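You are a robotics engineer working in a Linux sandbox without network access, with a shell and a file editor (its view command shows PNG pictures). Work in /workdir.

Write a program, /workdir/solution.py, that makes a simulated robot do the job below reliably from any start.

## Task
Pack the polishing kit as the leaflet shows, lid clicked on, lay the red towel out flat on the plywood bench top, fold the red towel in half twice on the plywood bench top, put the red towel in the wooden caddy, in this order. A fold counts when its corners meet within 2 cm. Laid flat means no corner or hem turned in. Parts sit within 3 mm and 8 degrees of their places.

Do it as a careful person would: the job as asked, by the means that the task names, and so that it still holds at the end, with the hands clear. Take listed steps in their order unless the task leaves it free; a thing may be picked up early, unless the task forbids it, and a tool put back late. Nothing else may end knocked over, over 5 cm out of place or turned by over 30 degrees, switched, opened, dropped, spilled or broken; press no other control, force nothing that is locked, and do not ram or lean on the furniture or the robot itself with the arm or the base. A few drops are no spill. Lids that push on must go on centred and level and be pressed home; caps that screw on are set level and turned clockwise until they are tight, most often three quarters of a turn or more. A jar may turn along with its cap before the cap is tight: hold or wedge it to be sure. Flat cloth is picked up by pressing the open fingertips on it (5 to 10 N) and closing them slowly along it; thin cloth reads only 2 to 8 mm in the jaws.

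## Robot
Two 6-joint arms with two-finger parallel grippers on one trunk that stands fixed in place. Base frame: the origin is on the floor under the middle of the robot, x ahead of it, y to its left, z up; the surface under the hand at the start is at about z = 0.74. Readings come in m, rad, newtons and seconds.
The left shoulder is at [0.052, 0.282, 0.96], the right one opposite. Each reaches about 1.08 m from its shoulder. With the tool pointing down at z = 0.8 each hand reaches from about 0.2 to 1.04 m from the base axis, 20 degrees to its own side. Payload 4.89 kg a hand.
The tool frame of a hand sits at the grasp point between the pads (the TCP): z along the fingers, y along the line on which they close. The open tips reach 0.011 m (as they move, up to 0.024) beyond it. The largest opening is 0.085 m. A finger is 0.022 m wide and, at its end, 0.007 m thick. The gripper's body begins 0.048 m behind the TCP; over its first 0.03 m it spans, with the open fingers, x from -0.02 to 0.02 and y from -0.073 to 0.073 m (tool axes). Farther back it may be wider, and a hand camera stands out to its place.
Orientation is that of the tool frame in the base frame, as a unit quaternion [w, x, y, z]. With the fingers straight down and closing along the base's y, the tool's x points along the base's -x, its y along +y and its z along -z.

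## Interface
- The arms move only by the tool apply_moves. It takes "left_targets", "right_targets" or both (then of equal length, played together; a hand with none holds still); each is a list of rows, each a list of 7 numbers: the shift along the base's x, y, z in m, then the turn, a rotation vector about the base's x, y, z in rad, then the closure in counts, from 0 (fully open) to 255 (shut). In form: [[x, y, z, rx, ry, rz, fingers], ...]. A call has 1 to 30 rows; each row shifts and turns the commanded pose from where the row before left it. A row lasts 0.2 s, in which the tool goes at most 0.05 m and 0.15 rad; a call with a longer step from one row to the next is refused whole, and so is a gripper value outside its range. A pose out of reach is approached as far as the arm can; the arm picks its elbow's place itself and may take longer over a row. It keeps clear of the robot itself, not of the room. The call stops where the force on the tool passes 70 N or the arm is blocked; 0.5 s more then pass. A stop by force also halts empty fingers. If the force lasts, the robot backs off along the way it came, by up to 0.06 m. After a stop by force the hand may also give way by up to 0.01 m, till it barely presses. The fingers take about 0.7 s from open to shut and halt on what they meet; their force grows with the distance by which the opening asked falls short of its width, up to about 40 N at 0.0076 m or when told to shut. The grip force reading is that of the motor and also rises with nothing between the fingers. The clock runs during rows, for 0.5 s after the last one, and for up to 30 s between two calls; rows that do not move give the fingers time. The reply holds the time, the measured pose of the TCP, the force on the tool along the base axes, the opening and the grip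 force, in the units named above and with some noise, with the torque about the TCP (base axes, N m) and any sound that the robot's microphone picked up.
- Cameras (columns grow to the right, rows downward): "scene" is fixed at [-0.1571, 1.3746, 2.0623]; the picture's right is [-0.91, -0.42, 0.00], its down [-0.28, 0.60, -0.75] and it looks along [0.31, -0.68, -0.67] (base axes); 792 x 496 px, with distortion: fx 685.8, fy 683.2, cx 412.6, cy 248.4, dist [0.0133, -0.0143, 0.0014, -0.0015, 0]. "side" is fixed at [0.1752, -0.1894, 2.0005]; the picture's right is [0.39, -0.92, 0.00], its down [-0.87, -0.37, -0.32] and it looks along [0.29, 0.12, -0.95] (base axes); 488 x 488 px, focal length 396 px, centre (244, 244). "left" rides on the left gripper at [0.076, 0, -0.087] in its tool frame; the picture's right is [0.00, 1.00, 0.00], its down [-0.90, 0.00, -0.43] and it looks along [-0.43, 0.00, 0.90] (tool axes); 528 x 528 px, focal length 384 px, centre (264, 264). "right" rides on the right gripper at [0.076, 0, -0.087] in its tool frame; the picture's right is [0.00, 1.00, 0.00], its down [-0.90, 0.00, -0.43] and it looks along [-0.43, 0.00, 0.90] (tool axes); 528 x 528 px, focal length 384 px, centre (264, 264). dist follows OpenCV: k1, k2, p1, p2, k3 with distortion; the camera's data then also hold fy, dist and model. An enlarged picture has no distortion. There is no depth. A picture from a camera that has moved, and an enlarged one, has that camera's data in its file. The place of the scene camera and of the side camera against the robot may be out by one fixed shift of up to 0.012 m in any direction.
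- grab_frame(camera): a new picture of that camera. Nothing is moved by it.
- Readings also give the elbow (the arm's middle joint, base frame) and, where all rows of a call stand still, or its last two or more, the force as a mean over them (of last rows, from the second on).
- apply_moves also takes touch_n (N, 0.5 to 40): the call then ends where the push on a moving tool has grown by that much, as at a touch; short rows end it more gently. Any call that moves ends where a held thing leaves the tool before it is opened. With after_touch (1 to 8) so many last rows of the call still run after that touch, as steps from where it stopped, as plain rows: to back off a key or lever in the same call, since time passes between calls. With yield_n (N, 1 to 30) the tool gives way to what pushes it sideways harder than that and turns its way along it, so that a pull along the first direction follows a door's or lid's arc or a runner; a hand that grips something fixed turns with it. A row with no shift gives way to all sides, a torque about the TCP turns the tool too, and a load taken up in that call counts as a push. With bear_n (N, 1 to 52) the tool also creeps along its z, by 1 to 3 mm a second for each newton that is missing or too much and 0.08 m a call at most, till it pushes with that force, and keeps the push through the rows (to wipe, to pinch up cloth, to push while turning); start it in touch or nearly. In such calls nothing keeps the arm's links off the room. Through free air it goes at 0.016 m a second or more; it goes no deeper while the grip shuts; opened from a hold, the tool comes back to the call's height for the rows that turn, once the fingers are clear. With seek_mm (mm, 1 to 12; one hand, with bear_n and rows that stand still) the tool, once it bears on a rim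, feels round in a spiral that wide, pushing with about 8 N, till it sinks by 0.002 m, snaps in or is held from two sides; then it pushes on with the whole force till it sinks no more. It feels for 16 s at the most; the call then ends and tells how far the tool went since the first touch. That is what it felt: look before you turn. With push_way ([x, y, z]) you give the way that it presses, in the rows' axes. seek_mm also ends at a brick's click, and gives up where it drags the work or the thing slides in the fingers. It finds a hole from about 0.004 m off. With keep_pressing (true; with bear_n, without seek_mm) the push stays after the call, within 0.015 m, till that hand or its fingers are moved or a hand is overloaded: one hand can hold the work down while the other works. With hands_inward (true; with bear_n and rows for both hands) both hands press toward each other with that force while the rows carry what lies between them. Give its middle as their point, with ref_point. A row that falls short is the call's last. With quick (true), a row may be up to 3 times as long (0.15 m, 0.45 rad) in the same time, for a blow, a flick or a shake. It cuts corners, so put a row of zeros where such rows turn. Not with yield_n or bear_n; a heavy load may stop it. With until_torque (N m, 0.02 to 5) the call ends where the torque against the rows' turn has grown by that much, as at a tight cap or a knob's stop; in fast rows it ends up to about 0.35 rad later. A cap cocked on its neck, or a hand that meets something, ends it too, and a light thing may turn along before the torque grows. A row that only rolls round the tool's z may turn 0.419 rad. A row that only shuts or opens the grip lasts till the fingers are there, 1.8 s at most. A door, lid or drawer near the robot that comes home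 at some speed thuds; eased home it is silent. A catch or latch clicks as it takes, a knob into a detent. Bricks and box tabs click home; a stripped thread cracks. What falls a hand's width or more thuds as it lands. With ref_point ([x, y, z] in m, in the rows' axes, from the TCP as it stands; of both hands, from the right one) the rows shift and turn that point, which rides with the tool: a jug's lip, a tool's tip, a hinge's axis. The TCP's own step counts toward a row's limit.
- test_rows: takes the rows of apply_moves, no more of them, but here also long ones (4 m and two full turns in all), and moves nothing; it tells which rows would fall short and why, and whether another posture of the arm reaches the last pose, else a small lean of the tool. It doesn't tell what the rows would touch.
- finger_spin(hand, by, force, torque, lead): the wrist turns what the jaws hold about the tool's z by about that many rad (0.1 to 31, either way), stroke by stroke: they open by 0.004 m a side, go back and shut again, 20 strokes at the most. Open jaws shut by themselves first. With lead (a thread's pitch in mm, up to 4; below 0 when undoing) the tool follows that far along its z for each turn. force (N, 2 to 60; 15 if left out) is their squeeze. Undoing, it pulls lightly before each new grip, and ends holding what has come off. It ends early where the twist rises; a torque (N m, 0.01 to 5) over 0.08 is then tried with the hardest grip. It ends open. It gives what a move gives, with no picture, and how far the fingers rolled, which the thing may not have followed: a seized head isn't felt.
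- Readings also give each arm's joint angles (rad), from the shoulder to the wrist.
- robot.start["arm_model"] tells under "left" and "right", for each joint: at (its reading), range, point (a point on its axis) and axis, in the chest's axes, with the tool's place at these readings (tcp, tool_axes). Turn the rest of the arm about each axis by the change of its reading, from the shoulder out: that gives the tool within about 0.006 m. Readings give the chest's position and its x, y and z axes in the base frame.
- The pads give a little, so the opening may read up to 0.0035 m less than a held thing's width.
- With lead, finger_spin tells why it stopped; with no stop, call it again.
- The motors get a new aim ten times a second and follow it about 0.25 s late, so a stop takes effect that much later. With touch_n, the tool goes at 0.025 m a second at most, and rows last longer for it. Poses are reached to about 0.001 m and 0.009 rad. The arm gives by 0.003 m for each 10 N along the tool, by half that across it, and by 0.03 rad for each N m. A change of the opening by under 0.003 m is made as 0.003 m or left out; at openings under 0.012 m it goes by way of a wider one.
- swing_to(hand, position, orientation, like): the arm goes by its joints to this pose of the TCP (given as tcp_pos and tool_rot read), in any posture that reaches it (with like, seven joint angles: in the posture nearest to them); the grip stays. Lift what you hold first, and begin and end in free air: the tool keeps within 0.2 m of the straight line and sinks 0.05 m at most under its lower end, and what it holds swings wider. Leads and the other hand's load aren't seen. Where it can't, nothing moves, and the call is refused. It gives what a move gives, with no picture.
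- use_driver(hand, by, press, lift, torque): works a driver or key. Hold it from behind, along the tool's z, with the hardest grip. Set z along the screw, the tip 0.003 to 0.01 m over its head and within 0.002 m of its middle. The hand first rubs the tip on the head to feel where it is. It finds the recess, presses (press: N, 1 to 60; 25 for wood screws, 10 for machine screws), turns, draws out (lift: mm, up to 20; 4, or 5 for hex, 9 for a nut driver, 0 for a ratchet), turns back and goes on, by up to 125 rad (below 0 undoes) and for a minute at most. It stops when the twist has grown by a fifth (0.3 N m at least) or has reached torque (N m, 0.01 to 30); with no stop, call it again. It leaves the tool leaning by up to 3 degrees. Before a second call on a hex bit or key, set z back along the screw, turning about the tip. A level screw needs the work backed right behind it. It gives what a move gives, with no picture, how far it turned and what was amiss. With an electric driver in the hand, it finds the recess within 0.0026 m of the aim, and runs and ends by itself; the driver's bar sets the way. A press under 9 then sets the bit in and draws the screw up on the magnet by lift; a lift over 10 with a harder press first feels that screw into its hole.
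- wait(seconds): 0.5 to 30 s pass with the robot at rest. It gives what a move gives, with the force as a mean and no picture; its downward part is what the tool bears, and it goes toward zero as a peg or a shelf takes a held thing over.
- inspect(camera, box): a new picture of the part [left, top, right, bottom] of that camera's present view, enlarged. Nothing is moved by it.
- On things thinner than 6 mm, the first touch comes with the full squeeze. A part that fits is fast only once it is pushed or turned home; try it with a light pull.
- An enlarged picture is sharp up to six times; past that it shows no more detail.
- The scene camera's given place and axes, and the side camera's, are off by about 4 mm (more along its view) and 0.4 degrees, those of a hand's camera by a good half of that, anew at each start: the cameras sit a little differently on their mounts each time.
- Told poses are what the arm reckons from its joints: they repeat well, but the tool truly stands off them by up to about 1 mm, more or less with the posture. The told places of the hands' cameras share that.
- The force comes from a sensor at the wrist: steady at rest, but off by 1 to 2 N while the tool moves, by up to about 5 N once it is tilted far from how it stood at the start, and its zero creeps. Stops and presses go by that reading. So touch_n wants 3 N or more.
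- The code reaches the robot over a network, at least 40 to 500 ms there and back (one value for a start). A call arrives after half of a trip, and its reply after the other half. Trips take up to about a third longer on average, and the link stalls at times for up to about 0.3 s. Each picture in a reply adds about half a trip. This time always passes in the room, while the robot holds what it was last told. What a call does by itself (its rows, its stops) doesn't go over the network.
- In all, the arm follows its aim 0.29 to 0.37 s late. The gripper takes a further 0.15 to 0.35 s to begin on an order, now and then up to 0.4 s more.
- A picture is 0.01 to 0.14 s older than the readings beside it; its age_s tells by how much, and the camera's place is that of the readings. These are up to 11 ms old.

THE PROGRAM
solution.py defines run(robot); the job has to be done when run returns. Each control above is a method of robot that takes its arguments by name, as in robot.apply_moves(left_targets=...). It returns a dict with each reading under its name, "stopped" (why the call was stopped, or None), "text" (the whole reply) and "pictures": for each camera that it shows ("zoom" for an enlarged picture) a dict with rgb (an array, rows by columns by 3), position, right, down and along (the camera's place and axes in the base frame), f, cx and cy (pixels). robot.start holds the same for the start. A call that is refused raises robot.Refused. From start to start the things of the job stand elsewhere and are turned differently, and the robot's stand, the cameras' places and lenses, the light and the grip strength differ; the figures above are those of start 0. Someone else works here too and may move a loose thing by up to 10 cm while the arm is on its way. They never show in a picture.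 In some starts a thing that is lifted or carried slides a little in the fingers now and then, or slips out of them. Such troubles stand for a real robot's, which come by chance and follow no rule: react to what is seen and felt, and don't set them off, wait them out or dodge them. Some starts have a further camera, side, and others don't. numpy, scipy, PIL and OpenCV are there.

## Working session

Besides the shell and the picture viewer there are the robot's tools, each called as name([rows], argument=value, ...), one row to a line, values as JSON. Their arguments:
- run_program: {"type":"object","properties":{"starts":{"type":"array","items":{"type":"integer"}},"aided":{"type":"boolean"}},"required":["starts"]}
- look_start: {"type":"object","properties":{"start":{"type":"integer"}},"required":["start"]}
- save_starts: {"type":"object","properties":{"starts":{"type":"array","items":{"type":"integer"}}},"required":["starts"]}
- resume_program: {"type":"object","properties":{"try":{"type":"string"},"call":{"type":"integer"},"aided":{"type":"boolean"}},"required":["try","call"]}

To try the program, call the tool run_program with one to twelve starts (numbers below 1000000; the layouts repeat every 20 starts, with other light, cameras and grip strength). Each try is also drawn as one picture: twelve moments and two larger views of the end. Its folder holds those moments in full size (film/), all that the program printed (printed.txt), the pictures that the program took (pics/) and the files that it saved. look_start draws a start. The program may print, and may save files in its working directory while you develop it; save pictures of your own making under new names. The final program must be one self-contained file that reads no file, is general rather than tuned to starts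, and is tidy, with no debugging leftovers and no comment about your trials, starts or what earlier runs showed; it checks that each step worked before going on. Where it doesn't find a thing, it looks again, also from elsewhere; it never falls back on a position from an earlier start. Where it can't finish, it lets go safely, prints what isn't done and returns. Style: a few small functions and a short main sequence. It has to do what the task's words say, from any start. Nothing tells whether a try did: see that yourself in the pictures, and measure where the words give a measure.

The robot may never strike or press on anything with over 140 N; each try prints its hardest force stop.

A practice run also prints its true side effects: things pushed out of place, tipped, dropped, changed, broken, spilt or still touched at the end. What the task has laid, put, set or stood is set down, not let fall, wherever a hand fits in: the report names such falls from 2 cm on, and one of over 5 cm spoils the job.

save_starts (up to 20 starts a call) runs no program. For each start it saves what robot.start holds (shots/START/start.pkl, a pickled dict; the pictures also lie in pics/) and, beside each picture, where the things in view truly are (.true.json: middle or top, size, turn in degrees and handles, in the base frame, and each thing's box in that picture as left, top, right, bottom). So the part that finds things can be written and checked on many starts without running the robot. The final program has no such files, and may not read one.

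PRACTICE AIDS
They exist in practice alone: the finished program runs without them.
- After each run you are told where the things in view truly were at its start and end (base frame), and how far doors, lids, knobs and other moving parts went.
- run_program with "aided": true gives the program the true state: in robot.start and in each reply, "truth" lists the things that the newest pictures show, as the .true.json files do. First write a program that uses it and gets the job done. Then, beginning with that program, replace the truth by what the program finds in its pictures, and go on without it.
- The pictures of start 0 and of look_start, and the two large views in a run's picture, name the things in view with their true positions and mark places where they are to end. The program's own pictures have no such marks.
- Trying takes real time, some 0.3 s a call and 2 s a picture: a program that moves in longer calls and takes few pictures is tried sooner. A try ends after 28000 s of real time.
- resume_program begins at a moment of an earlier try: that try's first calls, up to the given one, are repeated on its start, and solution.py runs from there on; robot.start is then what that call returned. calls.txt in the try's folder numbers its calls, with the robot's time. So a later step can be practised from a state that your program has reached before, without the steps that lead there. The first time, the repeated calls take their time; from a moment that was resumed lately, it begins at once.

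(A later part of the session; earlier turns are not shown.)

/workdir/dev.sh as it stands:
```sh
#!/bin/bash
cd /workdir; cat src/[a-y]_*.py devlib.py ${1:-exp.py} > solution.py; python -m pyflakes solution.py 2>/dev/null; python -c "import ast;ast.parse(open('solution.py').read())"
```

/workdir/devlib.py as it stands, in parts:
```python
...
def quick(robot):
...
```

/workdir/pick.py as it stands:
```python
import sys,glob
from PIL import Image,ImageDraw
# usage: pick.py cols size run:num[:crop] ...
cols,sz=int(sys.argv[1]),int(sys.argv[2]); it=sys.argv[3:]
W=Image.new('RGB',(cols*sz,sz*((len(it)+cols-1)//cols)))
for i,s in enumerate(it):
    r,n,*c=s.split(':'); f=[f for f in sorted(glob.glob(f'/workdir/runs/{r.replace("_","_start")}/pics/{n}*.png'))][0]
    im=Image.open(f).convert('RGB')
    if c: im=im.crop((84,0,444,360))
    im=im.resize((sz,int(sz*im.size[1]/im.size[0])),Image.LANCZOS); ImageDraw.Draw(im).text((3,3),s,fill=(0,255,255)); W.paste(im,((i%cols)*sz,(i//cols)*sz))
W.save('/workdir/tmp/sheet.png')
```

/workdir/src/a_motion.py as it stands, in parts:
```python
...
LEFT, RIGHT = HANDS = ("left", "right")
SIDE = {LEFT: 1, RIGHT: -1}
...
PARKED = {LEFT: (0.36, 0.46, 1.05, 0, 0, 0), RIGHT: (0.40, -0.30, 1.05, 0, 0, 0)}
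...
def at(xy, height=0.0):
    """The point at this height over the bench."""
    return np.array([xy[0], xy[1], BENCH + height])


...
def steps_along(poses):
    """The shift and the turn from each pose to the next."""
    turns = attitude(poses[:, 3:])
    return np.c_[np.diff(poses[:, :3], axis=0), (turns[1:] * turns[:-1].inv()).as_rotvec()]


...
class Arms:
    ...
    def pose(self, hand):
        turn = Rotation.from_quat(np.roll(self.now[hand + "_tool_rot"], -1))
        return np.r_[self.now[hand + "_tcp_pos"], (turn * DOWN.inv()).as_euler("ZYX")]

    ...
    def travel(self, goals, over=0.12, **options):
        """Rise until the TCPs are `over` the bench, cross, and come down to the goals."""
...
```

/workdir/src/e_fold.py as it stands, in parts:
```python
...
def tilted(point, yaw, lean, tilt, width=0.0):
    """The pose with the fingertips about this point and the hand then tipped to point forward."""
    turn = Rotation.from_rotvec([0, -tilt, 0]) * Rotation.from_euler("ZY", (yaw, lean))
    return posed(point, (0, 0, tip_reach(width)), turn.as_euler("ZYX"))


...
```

run_program(starts=[5,9,12,13,6,32,33,29], aided=true)

```text
start 5: the program ran to its end; ended at 245 s after 112 calls; force stops 0; side effects: none; picture: runs/043_start5/film.png
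truly, at the start (base frame, m): wooden caddy middle [0.76, -0.482, 0.755], turned 88.0 degrees; wax tin middle [0.897, -0.293, 0.755], turned 105.0 degrees; round waxing brush middle [0.717, -0.243, 0.776], turned -179.0 degrees; phial of polish middle [0.826, -0.1, 0.776], turned -154.0 degrees; carnauba stick middle [0.705, -0.17, 0.765], turned -142.0 degrees; tin lid middle [0.851, -0.202, 0.745], turned -47.0 degrees; red towel middle [0.768, 0.096, 0.744], its own corners [[0.722, 0.077, 0.742], [0.589, -0.05, 0.741], [0.777, 0.136, 0.742], [0.955, 0.231, 0.741]], 68% lying open; plywood bench top top [0.89, -0.135, 0.74], turned -90.0 degrees; wooden caddy top [0.797, -0.483, 0.745], turned 88.0 degrees
truly, at the end (base frame, m): wooden caddy middle [0.76, -0.482, 0.755], turned 88.0 degrees; wax tin middle [0.897, -0.293, 0.755], turned 105.0 degrees; round waxing brush middle [0.717, -0.243, 0.776], turned -179.0 degrees; phial of polish middle [0.826, -0.1, 0.776], turned -154.0 degrees; carnauba stick middle [0.705, -0.17, 0.765], turned -142.0 degrees; tin lid middle [0.851, -0.202, 0.745], turned -47.0 degrees; red towel middle [0.796, -0.485, 0.749], its own corners [[0.864, -0.571, 0.749], [0.873, -0.556, 0.752], [0.863, -0.576, 0.746], [0.874, -0.57, 0.747]], 26% lying open; plywood bench top top [0.89, -0.135, 0.74], turned -90.0 degrees; wooden caddy top [0.797, -0.483, 0.745], turned 88.0 degrees; leaflet middle [1.088, -0.279, 0.873], turned -89.0 degrees
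#38 TW flat open 0.990 top 3 01,12,23,30,02,13: 325 327 329 327 459 467 box 324 x 324 fill 0.961 area 0.954
#43 pinch1 [4.8 8. ]
#49 TW fold1 open 0.520 top 14 01,12,23,30,02,13: 16 329 11 329 337 321 box 335 x 163 fill 0.946 area 0.488
      pairs [[-8.0, -14.0, 1.0], [-8.0, 8.0, 1.0]]
#50 front [1.5]
#59 TW slid open 0.520 top 14 01,12,23,30,02,13: 16 327 11 329 336 319 box 339 x 165 fill 0.930 area 0.491
      pairs [[10.0, 13.0, 0.0], [-7.0, 9.0, 1.0]]
#59 overhang [19.4 20.7]
    shut 1.0 w 2.8 2.8 x [ -6. -15. 316. 308.] y [24. 12. -4.  5.] z [ 8. 15.  1.  2.] 5
#70 far [6.  4.5] [1.1 4.9]
#76 TW fold2 open 0.260 top 21 01,12,23,30,02,13: 17 13 11 14 3 4 box 169 x 167 fill 0.935 area 0.250
      GAP 17 [[0, 0, 4], [-13, 11, 6], [-2, 3, 1], [-9, 12, 2]]
#91 TW slid open 0.260 top 20 01,12,23,30,02,13: 17 13 10 14 4 4 box 169 x 168 fill 0.934 area 0.251
      GAP 17 [[0, 0, 3], [14, -10, 7], [3, -3, -4], [10, -11, 2]]
#91 overhang [23.4 19.3]
#93 stow 0.012 [-0.03 -1.  ] [-34.9  -0.    0. ]
    shut 1.0 w 85.2 4.4 x [ -7. -20. -21. -13.] y [-63. -54. -55. -64.] z [15. 13.  3.  4.] 6
    hang w 85.2 4.0 x [ 18.   6. -18.  -4.] y [-60. -54. -52. -64.] z [260. 273. 266. 262.] 252
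      hang [[53, 0, 212], [62, 6, 198], [53, -21, 202], [65, -8, 199]]
#112 TW tray open 0.260 top 24 01,12,23,30,02,13: 17 22 12 10 5 14 box 173 x 172 fill 0.935 area 0.264
      GAP 22 [[0, 0, 9], [9, 15, 12], [-1, -5, 6], [10, 1, 7]]
[[-0.085, -0.107], [-0.07, -0.116], [-0.09, -0.106], [-0.084, -0.117]]

start 9: the program ran to its end; ended at 270 s after 116 calls; force stops 0; side effects: none; picture: runs/043_start9/film.png
truly, at the start (base frame, m): wooden caddy middle [0.824, -0.503, 0.755], turned 8.0 degrees; wax tin middle [0.898, -0.139, 0.755], turned 18.0 degrees; round waxing brush middle [0.986, -0.274, 0.776], turned -80.0 degrees; phial of polish middle [0.831, -0.218, 0.776], turned -137.0 degrees; carnauba stick middle [0.74, -0.26, 0.765], turned 18.0 degrees; tin lid middle [0.795, -0.093, 0.745], turned -3.0 degrees; red towel middle [0.753, 0.137, 0.744], its own corners [[0.709, 0.117, 0.742], [0.581, -0.015, 0.741], [0.761, 0.179, 0.742], [0.935, 0.28, 0.741]], 68% lying open; plywood bench top top [0.89, -0.085, 0.74], turned -90.0 degrees; wooden caddy top [0.829, -0.54, 0.745], turned 8.0 degrees
truly, at the end (base frame, m): wooden caddy middle [0.824, -0.503, 0.755], turned 8.0 degrees; wax tin middle [0.898, -0.139, 0.755], turned 18.0 degrees; round waxing brush middle [0.986, -0.274, 0.776], turned -80.0 degrees; phial of polish middle [0.831, -0.218, 0.776], turned -137.0 degrees; carnauba stick middle [0.74, -0.26, 0.765], turned 18.0 degrees; tin lid middle [0.795, -0.093, 0.745], turned -3.0 degrees; red towel middle [0.822, -0.541, 0.748], its own corners [[0.754, -0.63, 0.749], [0.761, -0.628, 0.751], [0.749, -0.624, 0.746], [0.751, -0.631, 0.747]], 26% lying open; plywood bench top top [0.89, -0.085, 0.74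], turned -90.0 degrees; wooden caddy top [0.829, -0.54, 0.745], turned 8.0 degrees; leaflet middle [1.124, -0.261, 0.873], turned -91.0 degrees
#38 TW flat open 1.000 top 4 01,12,23,30,02,13: 328 327 328 326 462 465 box 325 x 325 fill 0.968 area 0.965
#43 pinch1 [2.3 2.9]
#49 TW fold1 open 0.530 top 14 01,12,23,30,02,13: 3 328 6 330 331 327 box 332 x 164 fill 0.961 area 0.493
      pairs [[-3.0, 2.0, 2.0], [-1.0, 6.0, 1.0]]
#50 front [0.5]
#59 TW slid open 0.510 top 13 01,12,23,30,02,13: 4 326 6 327 329 324 box 335 x 166 fill 0.941 area 0.495
      pairs [[3.0, -3.0, 0.0], [-2.0, 6.0, 1.0]]
#59 overhang [22.4 18.8]
    shut 1.0 w 2.3 2.3 x [-14. -18. 310. 308.] y [18. 20.  9. 15.] z [14. 18.  1.  2.] 6
#70 far [7.5 4. ] [5.2 2. ]
#76 TW fold2 open 0.260 top 15 01,12,23,30,02,13: 6 6 6 3 5 3 box 181 x 171 fill 0.933 area 0.272
      GAP 6 [[0, 0, 3], [-6, -1, 6], [-1, -5, 1], [-3, 1, 2]]
#95 TW slid open 0.260 top 14 01,12,23,30,02,13: 5 3 6 2 5 4 box 167 x 164 fill 0.957 area 0.247
      GAP 6 [[0, 0, -2], [5, 2, 6], [3, 5, -9], [2, -1, -3]]
#95 overhang [21.1 17.2]
#97 stow 0.006 [-0.99 -0.14] [1.71 0.3  0.  ]
    shut 1.0 w 85.3 3.9 x [-14. -20. -20. -19.] y [-63. -64. -59. -65.] z [14. 10.  5.  6.] 6
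    hang w 85.3 3.9 x [ 11.   8. -15.   1.] y [-62. -63. -56. -65.] z [267. 272. 268. 268.] 252
      hang [[15, -69, 208], [18, -67, 203], [-7, -65, 204], [10, -71, 204]]
#116 TW tray open 0.260 top 21 01,12,23,30,02,13: 7 12 7 3 7 10 box 170 x 168 fill 0.960 area 0.260
      GAP 12 [[0, 0, 9], [7, 2, 11], [-5, 6, 6], [-3, -1, 7]]
[[-0.087, -0.116], [-0.08, -0.115], [-0.091, -0.109], [-0.09, -0.117]]

start 12: the program crashed; ended at 115 s after 45 calls; force stops 0; side effects: shop towel is still touched; picture: runs/043_start12/film.png
truly, at the start (base frame, m): wooden caddy middle [0.763, -0.422, 0.755], turned -11.0 degrees; wax tin middle [0.854, -0.156, 0.755], turned 84.0 degrees; round waxing brush middle [0.613, -0.146, 0.776], turned -63.0 degrees; phial of polish middle [0.722, -0.199, 0.776], turned -74.0 degrees; carnauba stick middle [0.787, -0.037, 0.765], turned 78.0 degrees; tin lid middle [0.703, -0.064, 0.745], turned -180.0 degrees; red towel middle [0.733, 0.164, 0.744], its own corners [[0.695, 0.133, 0.742], [0.604, -0.027, 0.741], [0.73, 0.206, 0.742], [0.874, 0.348, 0.741]], 68% lying open; plywood bench top top [0.84, -0.035, 0.74], turned -90.0 degrees; wooden caddy top [0.756, -0.458, 0.745], turned -11.0 degrees
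truly, at the end (base frame, m): wooden caddy middle [0.763, -0.422, 0.755], turned -11.0 degrees; wax tin middle [0.854, -0.156, 0.755], turned 84.0 degrees; round waxing brush middle [0.613, -0.146, 0.776], turned -63.0 degrees; phial of polish middle [0.722, -0.199, 0.776], turned -74.0 degrees; carnauba stick middle [0.787, -0.037, 0.765], turned 78.0 degrees; tin lid middle [0.703, -0.064, 0.745], turned -180.0 degrees; red towel middle [0.727, 0.157, 0.748], its own corners [[0.537, 0.26, 0.741], [0.581, -0.002, 0.741], [0.908, 0.033, 0.741], [0.853, 0.337, 0.741]], 89% lying open; plywood bench top top [0.84, -0.035, 0.74], turned -90.0 degrees; wooden caddy top [0.756, -0.458, 0.745], turned -11.0 degrees; leaflet middle [1.06, -0.202, 0.873], turned -86.0 degrees
#38 TW flat open 0.990 top 8 01,12,23,30,02,13: 326 327 327 322 457 463 box 329 x 324 fill 0.953 area 0.960
#40 plan 0.028 1
#44 pinch1 [4.  2.7]
#45 ! apply_moves stopped in row 4 (left hand): the held thing left the tool; the commanded pose is now the measured one []
#45 miss [  58.3 -109.4 -127.9] [  63.7 -156.5 -126.2] []
Traceback (most recent call last):
  File "solution.py", line 1381, in run
    fold_once(job,outline,y)
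    ~~~~~~~~~^^^^^^^^^^^^^^^
  File "solution.py", line 1145, in fold_once
    follow(job, plan, 1, -4, step=0.02, rest=4)
    ~~~~~~^^^^^^^^^^^^^^^^^^^^^^^^^^^^^^^^^^^^^
  File "solution.py", line 1017, in follow
    lead(job, {hand: poses[first:last] for hand, poses in plan.items()}, **options)
    ~~~~^^^^^^^^^^^^^^^^^^^^^^^^^^^^^^^^^^^^^^^^^^^^^^^^^^^^^^^^^^^^^^^^^^^^^^^^^^^
  File "solution.py", line 1012, in lead
    raise Trouble(arms.now["stopped"] or "a hand does not get to its place")
<run_path>.Trouble: stopped in row 4 (left hand): the held thing left the tool; the commanded pose is now the measured one

start 13: the program crashed; ended at 288 s after 154 calls; force stops 0; side effects: shop towel on the floor; picture: runs/043_start13/film.png
truly, at the start (base frame, m): wooden caddy middle [0.678, -0.313, 0.755], turned -90.0 degrees; wax tin middle [0.824, -0.116, 0.755], turned -46.0 degrees; round waxing brush middle [0.561, -0.14, 0.776], turned -112.0 degrees; phial of polish middle [0.627, -0.086, 0.776], turned 107.0 degrees; carnauba stick middle [0.667, -0.155, 0.765], turned 68.0 degrees; tin lid middle [0.721, -0.086, 0.745], turned 87.0 degrees; red towel middle [0.69, 0.194, 0.744], its own corners [[0.659, 0.155, 0.742], [0.603, -0.02, 0.741], [0.678, 0.234, 0.742], [0.789, 0.402, 0.741]], 68% lying open; plywood bench top top [0.84, -0.035, 0.74], turned -90.0 degrees; wooden caddy top [0.641, -0.313, 0.745], turned -90.0 degrees
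truly, at the end (base frame, m): wooden caddy middle [0.678, -0.313, 0.755], turned -90.0 degrees; wax tin middle [0.824, -0.116, 0.755], turned -46.0 degrees; round waxing brush middle [0.561, -0.14, 0.776], turned -112.0 degrees; phial of polish middle [0.627, -0.086, 0.776], turned 107.0 degrees; carnauba stick middle [0.667, -0.155, 0.765], turned 68.0 degrees; tin lid middle [0.721, -0.086, 0.745], turned 87.0 degrees; red towel middle [0.493, 0.128, 0.016], its own corners [[0.458, -0.005, 0.001], [0.521, 0.187, 0.001], [0.451, 0.305, 0.001], [0.426, 0.193, 0.001]], 31% lying open; plywood bench top top [0.84, -0.035, 0.74], turned -90.0 degrees; wooden caddy top [0.641, -0.313, 0.745], turned -90.0 degrees
x 163 fill 0.955 area 0.486
      pairs [[-1.0, 2.0, 2.0], [-1.0, 4.0, 1.0]]
#55 front [1.]
#64 TW slid open 0.510 top 12 01,12,23,30,02,13: 2 326 4 326 327 325 box 333 x 164 fill 0.947 area 0.488
      pairs [[-1.0, 2.0, 1.0], [-1.0, 4.0, 1.0]]
#64 overhang [24.6 15.5]
#71 TW slid open 0.510 top 12 01,12,23,30,02,13: 3 319 4 320 321 318 box 327 x 165 fill 0.938 area 0.477
      pairs [[-2.0, 3.0, 3.0], [-1.0, 4.0, 1.0]]
#71 overhang [25.   8.4]
#78 TW slid open 0.490 top 12 01,12,23,30,02,13: 6 305 4 309 311 303 box 313 x 164 fill 0.939 area 0.455
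      pairs [[-6.0, 2.0, 3.0], [-2.0, 4.0, 1.0]]
#78 overhang [14.5  4.5]
#85 TW slid open 0.470 top 12 01,12,23,30,02,13: 8 284 4 290 291 282 box 300 x 165 fill 0.925 area 0.433
      pairs [[-8.0, 3.0, 2.0], [-2.0, 4.0, 1.0]]
#85 overhang [7.9 4.8]
Trying again: the towel does not slide to the bench's edge
#96 TW slid open 0.450 top 12 01,12,23,30,02,13: 9 264 4 271 272 262 box 286 x 164 fill 0.929 area 0.413
      pairs [[-9.0, 3.0, 1.0], [-2.0, 4.0, 1.0]]
#96 overhang [5.8 6. ]
#103 TW slid open 0.420 top 12 01,12,23,30,02,13: 9 247 4 254 255 246 box 270 x 164 fill 0.929 area 0.390
      pairs [[-9.0, 3.0, 1.0], [-2.0, 4.0, 1.0]]
#103 overhang [5.4 5.5]
#110 TW slid open 0.390 top 12 01,12,23,30,02,13: 12 229 5 238 240 227 box 252 x 164 fill 0.933 area 0.365
      pairs [[12.0, -4.0, 0.0], [-3.0, 5.0, 1.0]]
#110 overhang [5.  6.5]
#117 TW slid open 0.370 top 12 01,12,23,30,02,13: 12 214 5 224 225 213 box 235 x 164 fill 0.934 area 0.341
      pairs [[-12.0, 3.0, 1.0], [-2.0, 5.0, 1.0]]
#117 overhang [4.5 6.9]
Trying again: the towel does not slide to the bench's edge
#126 TW slid open 0.350 top 12 01,12,23,30,02,13: 14 196 4 208 209 194 box 218 x 165 fill 0.935 area 0.318
      pairs [[14.0, -3.0, 0.0], [-2.0, 4.0, 1.0]]
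#126 overhang [5.2 7.8]
#133 TW slid open 0.310 top 13 01,12,23,30,02,13: 13 174 4 184 186 173 box 192 x 165 fill 0.934 area 0.279
#133 overhang [4.4 5.3]
Trying again: cannot see the whole towel
Traceback (most recent call last):
  File "solution.py", line 1385, in run
    outline=see_towel(job,(room.front+0.22,y),0.26); tw('fold2',outline)
  File "solution.py", line 891, in see_towel
    raise Trouble("cannot see the whole towel")
<run_path>.Trouble: cannot see the whole towel

start 6: the program ran to its end; ended at 258 s after 115 calls; force stops 0; side effects: none; picture: runs/043_start6/film.png
truly, at the start (base frame, m): wooden caddy middle [0.752, -0.422, 0.755], turned 88.0 degrees; wax tin middle [0.884, -0.216, 0.755], turned -97.0 degrees; round waxing brush middle [0.691, -0.214, 0.776], turned 116.0 degrees; phial of polish middle [0.752, -0.241, 0.776], turned -125.0 degrees; carnauba stick middle [0.701, -0.108, 0.765], turned 82.0 degrees; tin lid middle [0.851, -0.098, 0.745], turned 179.0 degrees; red towel middle [0.776, 0.108, 0.744], its own corners [[0.745, 0.07, 0.742], [0.684, -0.102, 0.745], [0.766, 0.148, 0.742], [0.882, 0.313, 0.741]], 68% lying open; plywood bench top top [0.89, -0.085, 0.74], turned -90.0 degrees; wooden caddy top [0.789, -0.424, 0.745], turned 88.0 degrees
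truly, at the end (base frame, m): wooden caddy middle [0.752, -0.422, 0.755], turned 88.0 degrees; wax tin middle [0.884, -0.216, 0.755], turned -97.0 degrees; round waxing brush middle [0.691, -0.214, 0.776], turned 116.0 degrees; phial of polish middle [0.752, -0.241, 0.776], turned -125.0 degrees; carnauba stick middle [0.701, -0.108, 0.765], turned 82.0 degrees; tin lid middle [0.851, -0.098, 0.745], turned 179.0 degrees; red towel middle [0.801, -0.397, 0.755], its own corners [[0.872, -0.494, 0.746], [0.866, -0.491, 0.748], [0.927, -0.316, 0.769], [0.811, -0.486, 0.746]], 33% lying open; plywood bench top top [0.89, -0.085, 0.74], turned -90.0 degrees; wooden caddy top [0.789, -0.424, 0.745], turned 88.0 degrees; leaflet middle [1.057, -0.285, 0.873], turned -95.0 degrees
#38 TW flat open 1.000 top 10 01,12,23,30,02,13: 324 323 327 327 461 460 box 330 x 329 fill 0.959 area 0.984
#43 pinch1 [2.5 2.8]
#49 TW fold1 open 0.500 top 23 01,12,23,30,02,13: 8 327 6 328 323 332 box 338 x 168 fill 0.939 area 0.502
      pairs [[4.0, 8.0, 2.0], [5.0, -4.0, 1.0]]
#50 front [-6.5]
#59 TW slid open 0.510 top 14 01,12,23,30,02,13: 8 323 5 326 321 328 box 334 x 171 fill 0.935 area 0.503
      pairs [[2.0, 8.0, 6.0], [5.0, -3.0, 1.0]]
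#59 overhang [21.3 17. ]
    shut 1.0 w 2.5 3.7 x [-10.  -8. 312. 318.] y [ 9. 18.  4.  1.] z [12. 11.  1.  2.] 6
#70 far [13.5  5. ] [12.  -1.8]
#78 TW fold2 open 0.260 top 16 01,12,23,30,02,13: 8 11 5 6 10 5 box 183 x 180 fill 0.939 area 0.293
      GAP 11 [[0, 0, 3], [-1, -8, 6], [-10, -1, 1], [-5, -4, 2]]
#95 TW slid open 0.260 top 16 01,12,23,30,02,13: 8 10 5 7 10 5 box 173 x 171 fill 0.943 area 0.265
      GAP 10 [[0, 0, -1], [1, 8, 1], [10, 2, -4], [5, 5, -2]]
#95 overhang [21.9 19.3]
#97 stow 0.012 [-0.03 -1.  ] [-34.9  -0.    0. ]
    shut 1.0 w 85.3 4.3 x [-12. -13.  -2.  -8.] y [-63. -68. -67. -63.] z [ 8.  4. -3.  3.] 5
    hang w 85.3 4.0 x [ 16.  -2. -12.  -4.] y [-62. -69. -85. -64.] z [262. 265.  36. 259.] 253
      hang [[62, -28, 199], [62, -4, 199], [122, 8, 22], [58, -28, 194]]
#115 TW tray open 0.330 top 40 01,12,23,30,02,13: 6 185 205 61 186 55 box 233 x 222 fill 0.672 area 0.328
[[-0.068, -0.122], [-0.065, -0.116], [0.112, -0.171], [-0.062, -0.061]]

start 32: the program ran to its end; ended at 343 s after 158 calls; force stops 0; side effects: none; picture: runs/043_start32/film.png
truly, at the start (base frame, m): wooden caddy middle [0.763, -0.422, 0.755], turned -11.0 degrees; wax tin middle [0.854, -0.156, 0.755], turned 84.0 degrees; round waxing brush middle [0.613, -0.146, 0.776], turned -63.0 degrees; phial of polish middle [0.722, -0.199, 0.776], turned -74.0 degrees; carnauba stick middle [0.787, -0.038, 0.765], turned 78.0 degrees; tin lid middle [0.703, -0.065, 0.745], turned -180.0 degrees; red towel middle [0.733, 0.164, 0.744], its own corners [[0.695, 0.132, 0.742], [0.604, -0.027, 0.741], [0.731, 0.206, 0.742], [0.874, 0.347, 0.741]], 68% lying open; plywood bench top top [0.84, -0.035, 0.74], turned -90.0 degrees; wooden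 caddy top [0.756, -0.458, 0.745], turned -11.0 degrees
truly, at the end (base frame, m): wooden caddy middle [0.763, -0.422, 0.755], turned -11.0 degrees; wax tin middle [0.854, -0.156, 0.755], turned 84.0 degrees; round waxing brush middle [0.613, -0.146, 0.776], turned -63.0 degrees; phial of polish middle [0.722, -0.199, 0.776], turned -74.0 degrees; carnauba stick middle [0.787, -0.038, 0.765], turned 78.0 degrees; tin lid middle [0.703, -0.065, 0.745], turned -180.0 degrees; red towel middle [0.733, -0.445, 0.753], its own corners [[0.836, -0.393, 0.763], [0.63, -0.451, 0.75], [0.856, -0.401, 0.746], [0.855, -0.392, 0.747]], 33% lying open; plywood bench top top [0.84, -0.035, 0.74], turned -90.0 degrees; wooden caddy top [0.756, -0.458, 0.745], turned -11.0 degrees; leaflet middle [1.06, -0.202, 0.873], turned -86.0 degrees
#59 TW flat open 1.000 top 3 01,12,23,30,02,13: 327 327 328 327 459 466 box 325 x 322 fill 0.965 area 0.951
#61 plan 0.027 1
#65 pinch1 [2. 2.]
#71 TW fold1 open 0.510 top 15 01,12,23,30,02,13: 14 328 9 328 325 331 box 330 x 162 fill 0.958 area 0.484
      pairs [[3.0, 14.0, 1.0], [3.0, 9.0, 1.0]]
#72 front [1.5]
#81 TW slid open 0.510 top 15 01,12,23,30,02,13: 14 325 9 327 324 328 box 332 x 165 fill 0.940 area 0.485
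      pairs [[1.0, 14.0, 6.0], [3.0, 9.0, 1.0]]
#81 overhang [22.5 15.5]
#88 TW slid open 0.500 top 15 01,12,23,30,02,13: 14 321 9 326 324 323 box 331 x 164 fill 0.938 area 0.481
      pairs [[-3.0, 14.0, 11.0], [2.0, 9.0, 1.0]]
#88 overhang [23.4 15.2]
#95 TW slid open 0.500 top 15 01,12,23,30,02,13: 17 311 9 324 322 313 box 331 x 163 fill 0.933 area 0.474
      pairs [[-11.0, 13.0, 13.0], [2.0, 9.0, 1.0]]
#95 overhang [23.4 15.2]
#102 TW slid open 0.500 top 15 01,12,23,30,02,13: 19 304 9 320 318 307 box 330 x 164 fill 0.918 area 0.468
      pairs [[-14.0, 14.0, 12.0], [2.0, 9.0, 1.0]]
#102 overhang [23.7 13.9]
Trying again: the towel does not slide to the bench's edge
    shut 0.6 w 2.4 4.0 x [-12.  -6. 289. 290.] y [-1. 19. 15. 23.] z [-37.  12.   1.   2.] 4
#116 far [ 4. -3.] [-4.7 -5.7]
#122 TW fold2 open 0.270 top 23 01,12,23,30,02,13: 181 187 9 18 18 194 box 172 x 167 fill 0.946 area 0.256
#128 ! apply_moves stopped in row 3 (left hand): the held thing left the tool; the commanded pose is now the measured one []
#135 ! apply_moves stopped in row 3 (left hand): the held thing left the tool; the commanded pose is now the measured one []
#137 TW slid open 0.270 top 21 01,12,23,30,02,13: 180 185 9 19 19 193 box 171 x 168 fill 0.935 area 0.254
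#137 overhang [20.6 20.6]
#139 stow 0.006 [ 0.98 -0.19] [1.38 0.1  0.  ]
    shut 0.7 w 85.2 3.2 x [125.  -0. -19. -21.] y [ 56. -68. -56. -63.] z [15. 21. 13. 15.] 7
    hang w 85.2 3.2 x [ 22.  14. -37.  10.] y [ 48. -67. -34. -64.] z [ 28. 257. 265. 268.] 250
      hang [[2, 64, 199], [-70, -27, 1], [33, 43, 202], [13, 62, 210]]
#158 TW tray open 0.330 top 47 01,12,23,30,02,13: 214 231 9 19 21 232 box 246 x 167 fill 0.836 area 0.325
[[0.066, 0.042], [-0.125, -0.054], [0.087, 0.038], [0.085, 0.047]]

start 33: the program crashed; ended at 110 s after 52 calls; force stops 0; side effects: none; picture: runs/043_start33/film.png
truly, at the start (base frame, m): wooden caddy middle [0.678, -0.313, 0.755], turned -90.0 degrees; wax tin middle [0.824, -0.116, 0.755], turned -46.0 degrees; round waxing brush middle [0.561, -0.14, 0.776], turned -112.0 degrees; phial of polish middle [0.627, -0.086, 0.776], turned 107.0 degrees; carnauba stick middle [0.667, -0.155, 0.765], turned 68.0 degrees; tin lid middle [0.721, -0.086, 0.745], turned 87.0 degrees; red towel middle [0.69, 0.194, 0.744], its own corners [[0.659, 0.155, 0.742], [0.603, -0.02, 0.741], [0.678, 0.234, 0.742], [0.789, 0.402, 0.741]], 68% lying open; plywood bench top top [0.84, -0.035, 0.74], turned -90.0 degrees; wooden caddy top [0.641, -0.313, 0.745], turned -90.0 degrees; leaflet middle [0.997, -0.235, 0.873], turned -97.0 degrees
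truly, at the end (base frame, m): wooden caddy middle [0.678, -0.313, 0.755], turned -90.0 degrees; wax tin middle [0.824, -0.116, 0.755], turned -46.0 degrees; round waxing brush middle [0.561, -0.14, 0.776], turned -112.0 degrees; phial of polish middle [0.627, -0.086, 0.776], turned 107.0 degrees; carnauba stick middle [0.667, -0.155, 0.765], turned 68.0 degrees; tin lid middle [0.721, -0.086, 0.745], turned 87.0 degrees; red towel middle [0.744, 0.261, 0.742], its own corners [[0.526, 0.345, 0.741], [0.665, 0.05, 0.742], [0.96, 0.183, 0.741], [0.826, 0.467, 0.741]], 96% lying open; plywood bench top top [0.84, -0.035, 0.74], turned -90.0 degrees; leaflet middle [0.997, -0.235, 0.873], turned -97.0 degrees
#39 plan -0.022 0
Traceback (most recent call last):
  File "solution.py", line 1380, in run
    outline=spread(job); calibrate_left(job,box_of(outline)[0]); outline=see_towel(job,box_of(outline)[0]); tw('flat',outline)
  File "solution.py", line 1085, in spread
    outline = see_towel(job, middle)
  File "solution.py", line 891, in see_towel
    raise Trouble("cannot see the whole towel")
<run_path>.Trouble: cannot see the whole towel

start 29: the program ran to its end; ended at 293 s after 128 calls; force stops 0; side effects: none; picture: runs/043_start29/film.png
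truly, at the start (base frame, m): wooden caddy middle [0.824, -0.503, 0.755], turned 8.0 degrees; wax tin middle [0.898, -0.139, 0.755], turned 18.0 degrees; round waxing brush middle [0.986, -0.274, 0.776], turned -80.0 degrees; phial of polish middle [0.831, -0.218, 0.776], turned -137.0 degrees; carnauba stick middle [0.74, -0.26, 0.765], turned 18.0 degrees; tin lid middle [0.795, -0.093, 0.745], turned -3.0 degrees; red towel middle [0.753, 0.137, 0.744], its own corners [[0.709, 0.117, 0.742], [0.581, -0.015, 0.741], [0.761, 0.179, 0.742], [0.935, 0.28, 0.741]], 68% lying open; plywood bench top top [0.89, -0.085, 0.74], turned -90.0 degrees; wooden caddy top [0.829, -0.54, 0.745], turned 8.0 degrees
truly, at the end (base frame, m): wooden caddy middle [0.824, -0.503, 0.755], turned 8.0 degrees; wax tin middle [0.898, -0.139, 0.755], turned 18.0 degrees; round waxing brush middle [0.986, -0.274, 0.776], turned -80.0 degrees; phial of polish middle [0.831, -0.218, 0.776], turned -137.0 degrees; carnauba stick middle [0.74, -0.26, 0.765], turned 18.0 degrees; tin lid middle [0.795, -0.093, 0.745], turned -3.0 degrees; red towel middle [0.828, -0.543, 0.749], its own corners [[0.746, -0.599, 0.746], [0.773, -0.636, 0.75], [0.752, -0.63, 0.746], [0.769, -0.639, 0.747]], 28% lying open; plywood bench top top [0.89, -0.085, 0.74], turned -90.0 degrees; wooden caddy top [0.829, -0.54, 0.745], turned 8.0 degrees; leaflet middle [1.124, -0.261, 0.873], turned -91.0 degrees
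#38 TW flat open 0.990 top 6 01,12,23,30,02,13: 325 326 327 328 459 465 box 327 x 325 fill 0.957 area 0.959
#43 pinch1 [2.  3.6]
#49 TW fold1 open 0.520 top 14 01,12,23,30,02,13: 31 328 18 329 345 312 box 341 x 172 fill 0.916 area 0.506
      pairs [[17.0, 26.0, 0.0], [-16.0, 10.0, 1.0]]
#50 front [-0.5]
#59 TW slid open 0.530 top 14 01,12,23,30,02,13: 30 327 19 327 343 311 box 341 x 176 fill 0.897 area 0.510
      pairs [[16.0, 26.0, 6.0], [-16.0, 11.0, 1.0]]
#59 overhang [17.3 21.4]
    shut 1.0 w 2.0 8.8 x [-20.  -4. 320. 304.] y [-11.  19.  -6.   4.] z [19.  8.  1.  2.] 5
Trying again: the hem does not lie flat between the fingers
    shut 1.0 w 1.6 3.2 x [-24.  -5. 321. 304.] y [-13.  17.  -7.   3.] z [8. 8. 1. 2.] 5
#84 far [12.  7.] [ 5.8 -8.9]
#92 TW fold2 open 0.270 top 30 01,12,23,30,02,13: 54 9 19 59 52 10 box 206 x 176 fill 0.877 area 0.301
      GAP 59 [[0, 0, 4], [12, 53, 7], [20, 48, 1], [4, 59, 2]]
#98 ! apply_moves stopped in row 3 (left hand): the held thing left the tool; the commanded pose is now the measured one []
#107 TW slid open 0.260 top 30 01,12,23,30,02,13: 55 10 18 58 51 7 box 180 x 167 fill 0.919 area 0.261
      GAP 58 [[0, 0, 2], [-6, -55, 6], [-15, -49, -6], [1, -58, 2]]
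#107 overhang [19.7 22.3]
#109 stow 0.006 [-0.99 -0.14] [1.71 0.3  0.  ]
    shut 1.0 w 85.3 4.0 x [ -2.  -9. -20.  -4.] y [-19. -69. -65. -74.] z [ 9. 16.  3.  1.] 7
    hang w 85.3 3.6 x [  1.  32. -31. -18.] y [-21. -63. -58. -73.] z [257. 257. 262. 251.] 251
      hang [[4, -27, 194], [41, -64, 195], [-25, -67, 198], [-9, -81, 188]]
#128 TW tray open 0.280 top 31 01,12,23,30,02,13: 45 21 19 46 31 5 box 178 x 175 fill 0.905 area 0.268
      GAP 46 [[0, 0, 6], [27, -37, 10], [6, -31, 6], [23, -40, 7]]
[[-0.091, -0.084], [-0.069, -0.125], [-0.089, -0.116], [-0.073, -0.127]]
```

```bash
cd /workdir; ls runs/043_start6/pics | grep png | tr '\n' ' '; echo; ls runs/043_start9/pics | grep png | tr '\n' ' '
```

```text
000_left.png 000_right.png 000_scene.png 000_side.png 001_scene.png 003_left.png 018_left.png 029_left.png 039_left.png 042_left.png 044_left.png 047_left.png 049_left.png 064_left.png 065_left.png 068_left.png 076_left.png 086_zoom.png 090_left.png 097_left.png 099_left.png 109_left.png 111_left.png 120_left.png 131_zoom.png 133_zoom.png 136_zoom.png 142_right.png 
000_left.png 000_right.png 000_scene.png 000_side.png 001_scene.png 003_left.png 018_left.png 029_left.png 039_left.png 042_left.png 045_left.png 047_left.png 050_left.png 065_left.png 066_left.png 068_left.png 077_left.png 087_zoom.png 091_left.png 098_left.png 107_left.png 109_left.png 112_left.png 120_left.png 132_zoom.png 134_zoom.png 138_zoom.png 145_right.png 
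```

```bash
cd /workdir; ./py pick.py 4 330 043_6:039 043_6:042 043_6:044 043_6:047 043_6:064 043_6:097 043_6:099 043_6:120 043_9:098 043_9:107 043_9:109 043_9:120
```

```text
(no output)
```

View /workdir/tmp/sheet.png

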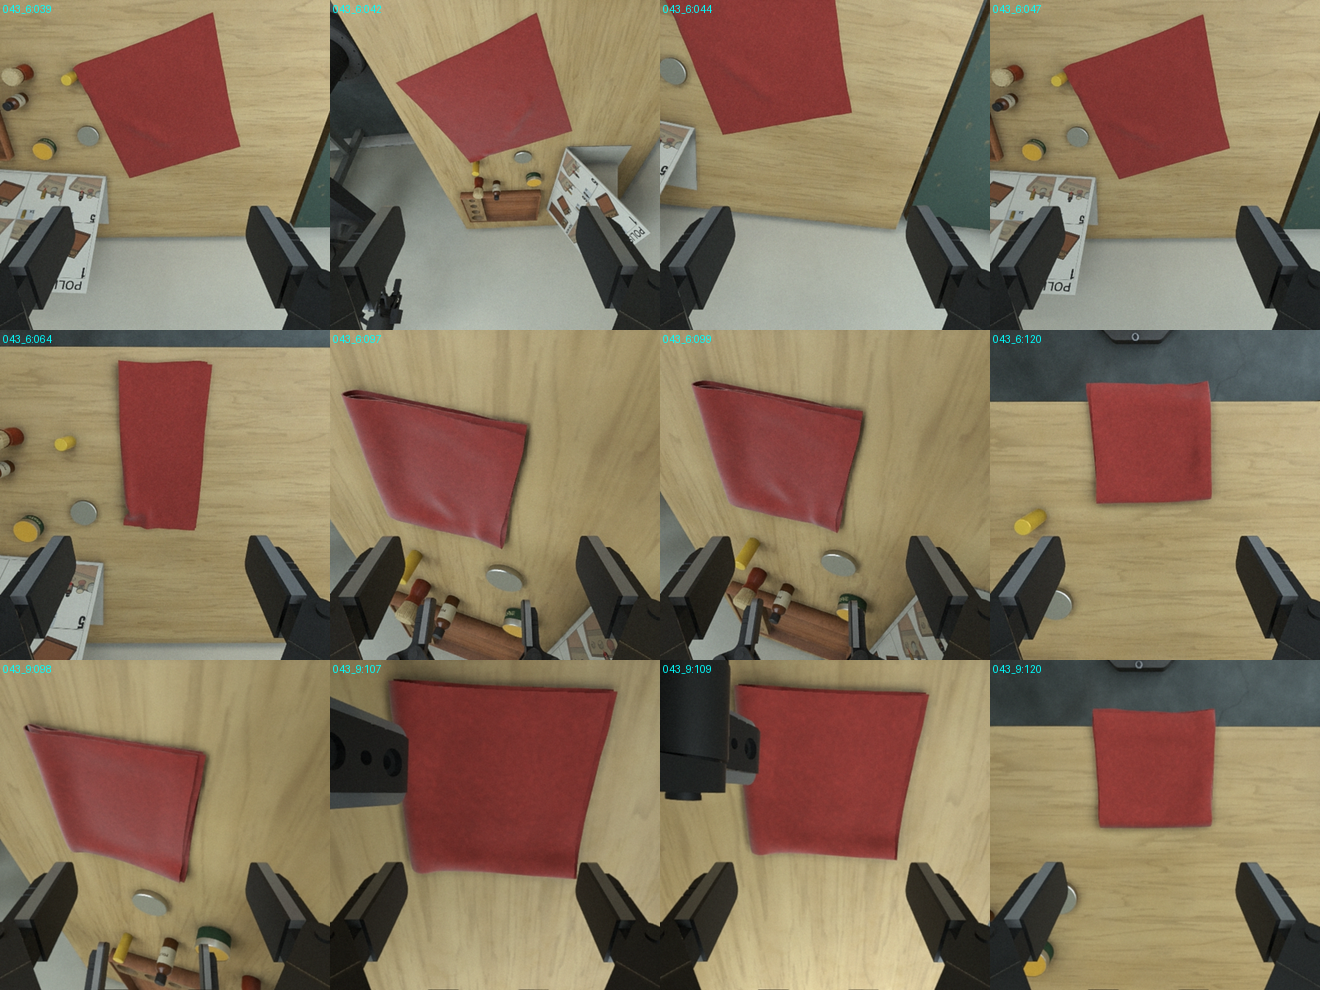

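```bash
cd /workdir; cat > exp2.py <<'E'
def run(robot):
    job=quick(robot); arms=job.arms
    arms.travel({LEFT: PARKED[LEFT], RIGHT: PARKED[RIGHT]})
    def ok(paths):
        rows={}
        for hand,path in paths.items():
            st=steps_along(np.array([arms.pose(hand),*path])); rows[hand+'_targets']=np.c_[st,np.zeros(len(st))].tolist()
        t=robot.test_rows(**rows)['text']; return '+' if 'short' not in t else '.'
    def P(front,y,yaw,lean,tilt,back=0.033,w=0.085):
        low=max(0.016-w*np.sin(tilt),-0.04)
        return [tilted(at((front-b+w/2*np.cos(t),y),h+w/2*np.sin(t)),yaw,lean,t,w) for b,h,t in [(0,0.1,0),(back,0.03,tilt),(back,low,tilt),(0.003,low,tilt)]]
    T=(0.3,0.4,0.5,0.6,0.7,0.8)
    for front in (0.34,0.44):
      for hand,ys in [(LEFT,(0.12,0.18,0.22)),(RIGHT,(-0.1,))]:
        for yaw in (-SIDE[hand]*np.pi/2,SIDE[hand]*np.pi/2):
          for y in ys:
            print(front,hand,'yaw %.1f y %.2f'%(yaw,y),*['%.1f:'%lean+''.join(ok({hand:P(front,y,yaw,lean,t)}) for t in T) for lean in (-0.6,-0.3,0,0.3,0.6)])
E
./dev.sh exp2.py
```

```text
(no output)
```

run_program(starts=[0], aided=true)

```text
start 0: the program ran to its end; ended at 23 s after 482 calls; force stops 0; side effects: none; picture: runs/044_start0/film.png
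truly, at the start (base frame, m): wooden caddy middle [0.595, -0.324, 0.755], turned -96.0 degrees; wax tin middle [0.707, -0.134, 0.755], turned -45.0 degrees; round waxing brush middle [0.563, -0.15, 0.776], turned -95.0 degrees; phial of polish middle [0.395, -0.145, 0.776], turned -18.0 degrees; carnauba stick middle [0.437, -0.082, 0.765], turned 133.0 degrees; tin lid middle [0.604, -0.01, 0.745], turned 83.0 degrees; red towel middle [0.523, 0.196, 0.744], its own corners [[0.484, 0.167, 0.742], [0.386, 0.011, 0.741], [0.522, 0.238, 0.742], [0.672, 0.373, 0.741]], 68% lying open; plywood bench top top [0.69, 0.015, 0.74], turned -90.0 degrees; wooden caddy top [0.559, -0.32, 0.745], turned -96.0 degrees; leaflet middle [0.907, -0.102, 0.873], turned -88.0 degrees
truly, at the end (base frame, m): wooden caddy middle [0.595, -0.324, 0.755], turned -96.0 degrees; wax tin middle [0.707, -0.134, 0.755], turned -45.0 degrees; round waxing brush middle [0.563, -0.15, 0.776], turned -95.0 degrees; phial of polish middle [0.395, -0.145, 0.776], turned -18.0 degrees; carnauba stick middle [0.437, -0.082, 0.765], turned 133.0 degrees; tin lid middle [0.604, -0.01, 0.745], turned 83.0 degrees; red towel middle [0.523, 0.196, 0.744], its own corners [[0.484, 0.167, 0.742], [0.386, 0.011, 0.741], [0.522, 0.238, 0.742], [0.672, 0.373, 0.741]], 68% lying open; plywood bench top top [0.69, 0.015, 0.74], turned -90.0 degrees; wooden caddy top [0.559, -0.32, 0.745], turned -96.0 degrees
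0.34 left yaw -1.6 y 0.12 -0.6:...... -0.3:+++... 0.0:+++++. 0.3:++++++ 0.6:++++++
0.34 left yaw -1.6 y 0.18 -0.6:...... -0.3:...... 0.0:++++.. 0.3:++++++ 0.6:++++++
0.34 left yaw -1.6 y 0.22 -0.6:...... -0.3:...... 0.0:+..... 0.3:+++++. 0.6:++++++
0.34 left yaw 1.6 y 0.12 -0.6:++++++ -0.3:++++++ 0.0:+++++. 0.3:+++... 0.6:......
0.34 left yaw 1.6 y 0.18 -0.6:++++++ -0.3:++++++ 0.0:++++.. 0.3:...... 0.6:......
0.34 left yaw 1.6 y 0.22 -0.6:++++++ -0.3:+++++. 0.0:+..... 0.3:...... 0.6:......
0.34 right yaw 1.6 y -0.10 -0.6:+..... -0.3:++++.. 0.0:+++++. 0.3:++++++ 0.6:++++++
0.34 right yaw -1.6 y -0.10 -0.6:++++++ -0.3:++++++ 0.0:+++++. 0.3:++++.. 0.6:+.....
0.44 left yaw -1.6 y 0.12 -0.6:+++++. -0.3:+++++. 0.0:+++++. 0.3:++++++ 0.6:++++++
0.44 left yaw -1.6 y 0.18 -0.6:+++... -0.3:+++++. 0.0:+++++. 0.3:+++++. 0.6:++++++
0.44 left yaw -1.6 y 0.22 -0.6:+++... -0.3:+++... 0.0:+++++. 0.3:+++++. 0.6:++++++
0.44 left yaw 1.6 y 0.12 -0.6:++++++ -0.3:++++++ 0.0:+++++. 0.3:+++++. 0.6:+++++.
0.44 left yaw 1.6 y 0.18 -0.6:++++++ -0.3:++++++ 0.0:+++++. 0.3:+++++. 0.6:+++...
0.44 left yaw 1.6 y 0.22 -0.6:++++++ -0.3:+++++. 0.0:+++++. 0.3:+++... 0.6:+++...
0.44 right yaw 1.6 y -0.10 -0.6:++++++ -0.3:+++++. 0.0:+++++. 0.3:++++++ 0.6:++++++
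0.44 right yaw -1.6 y -0.10 -0.6:++++++ -0.3:++++++ 0.0:+++++. 0.3:+++++. 0.6:++++++
```

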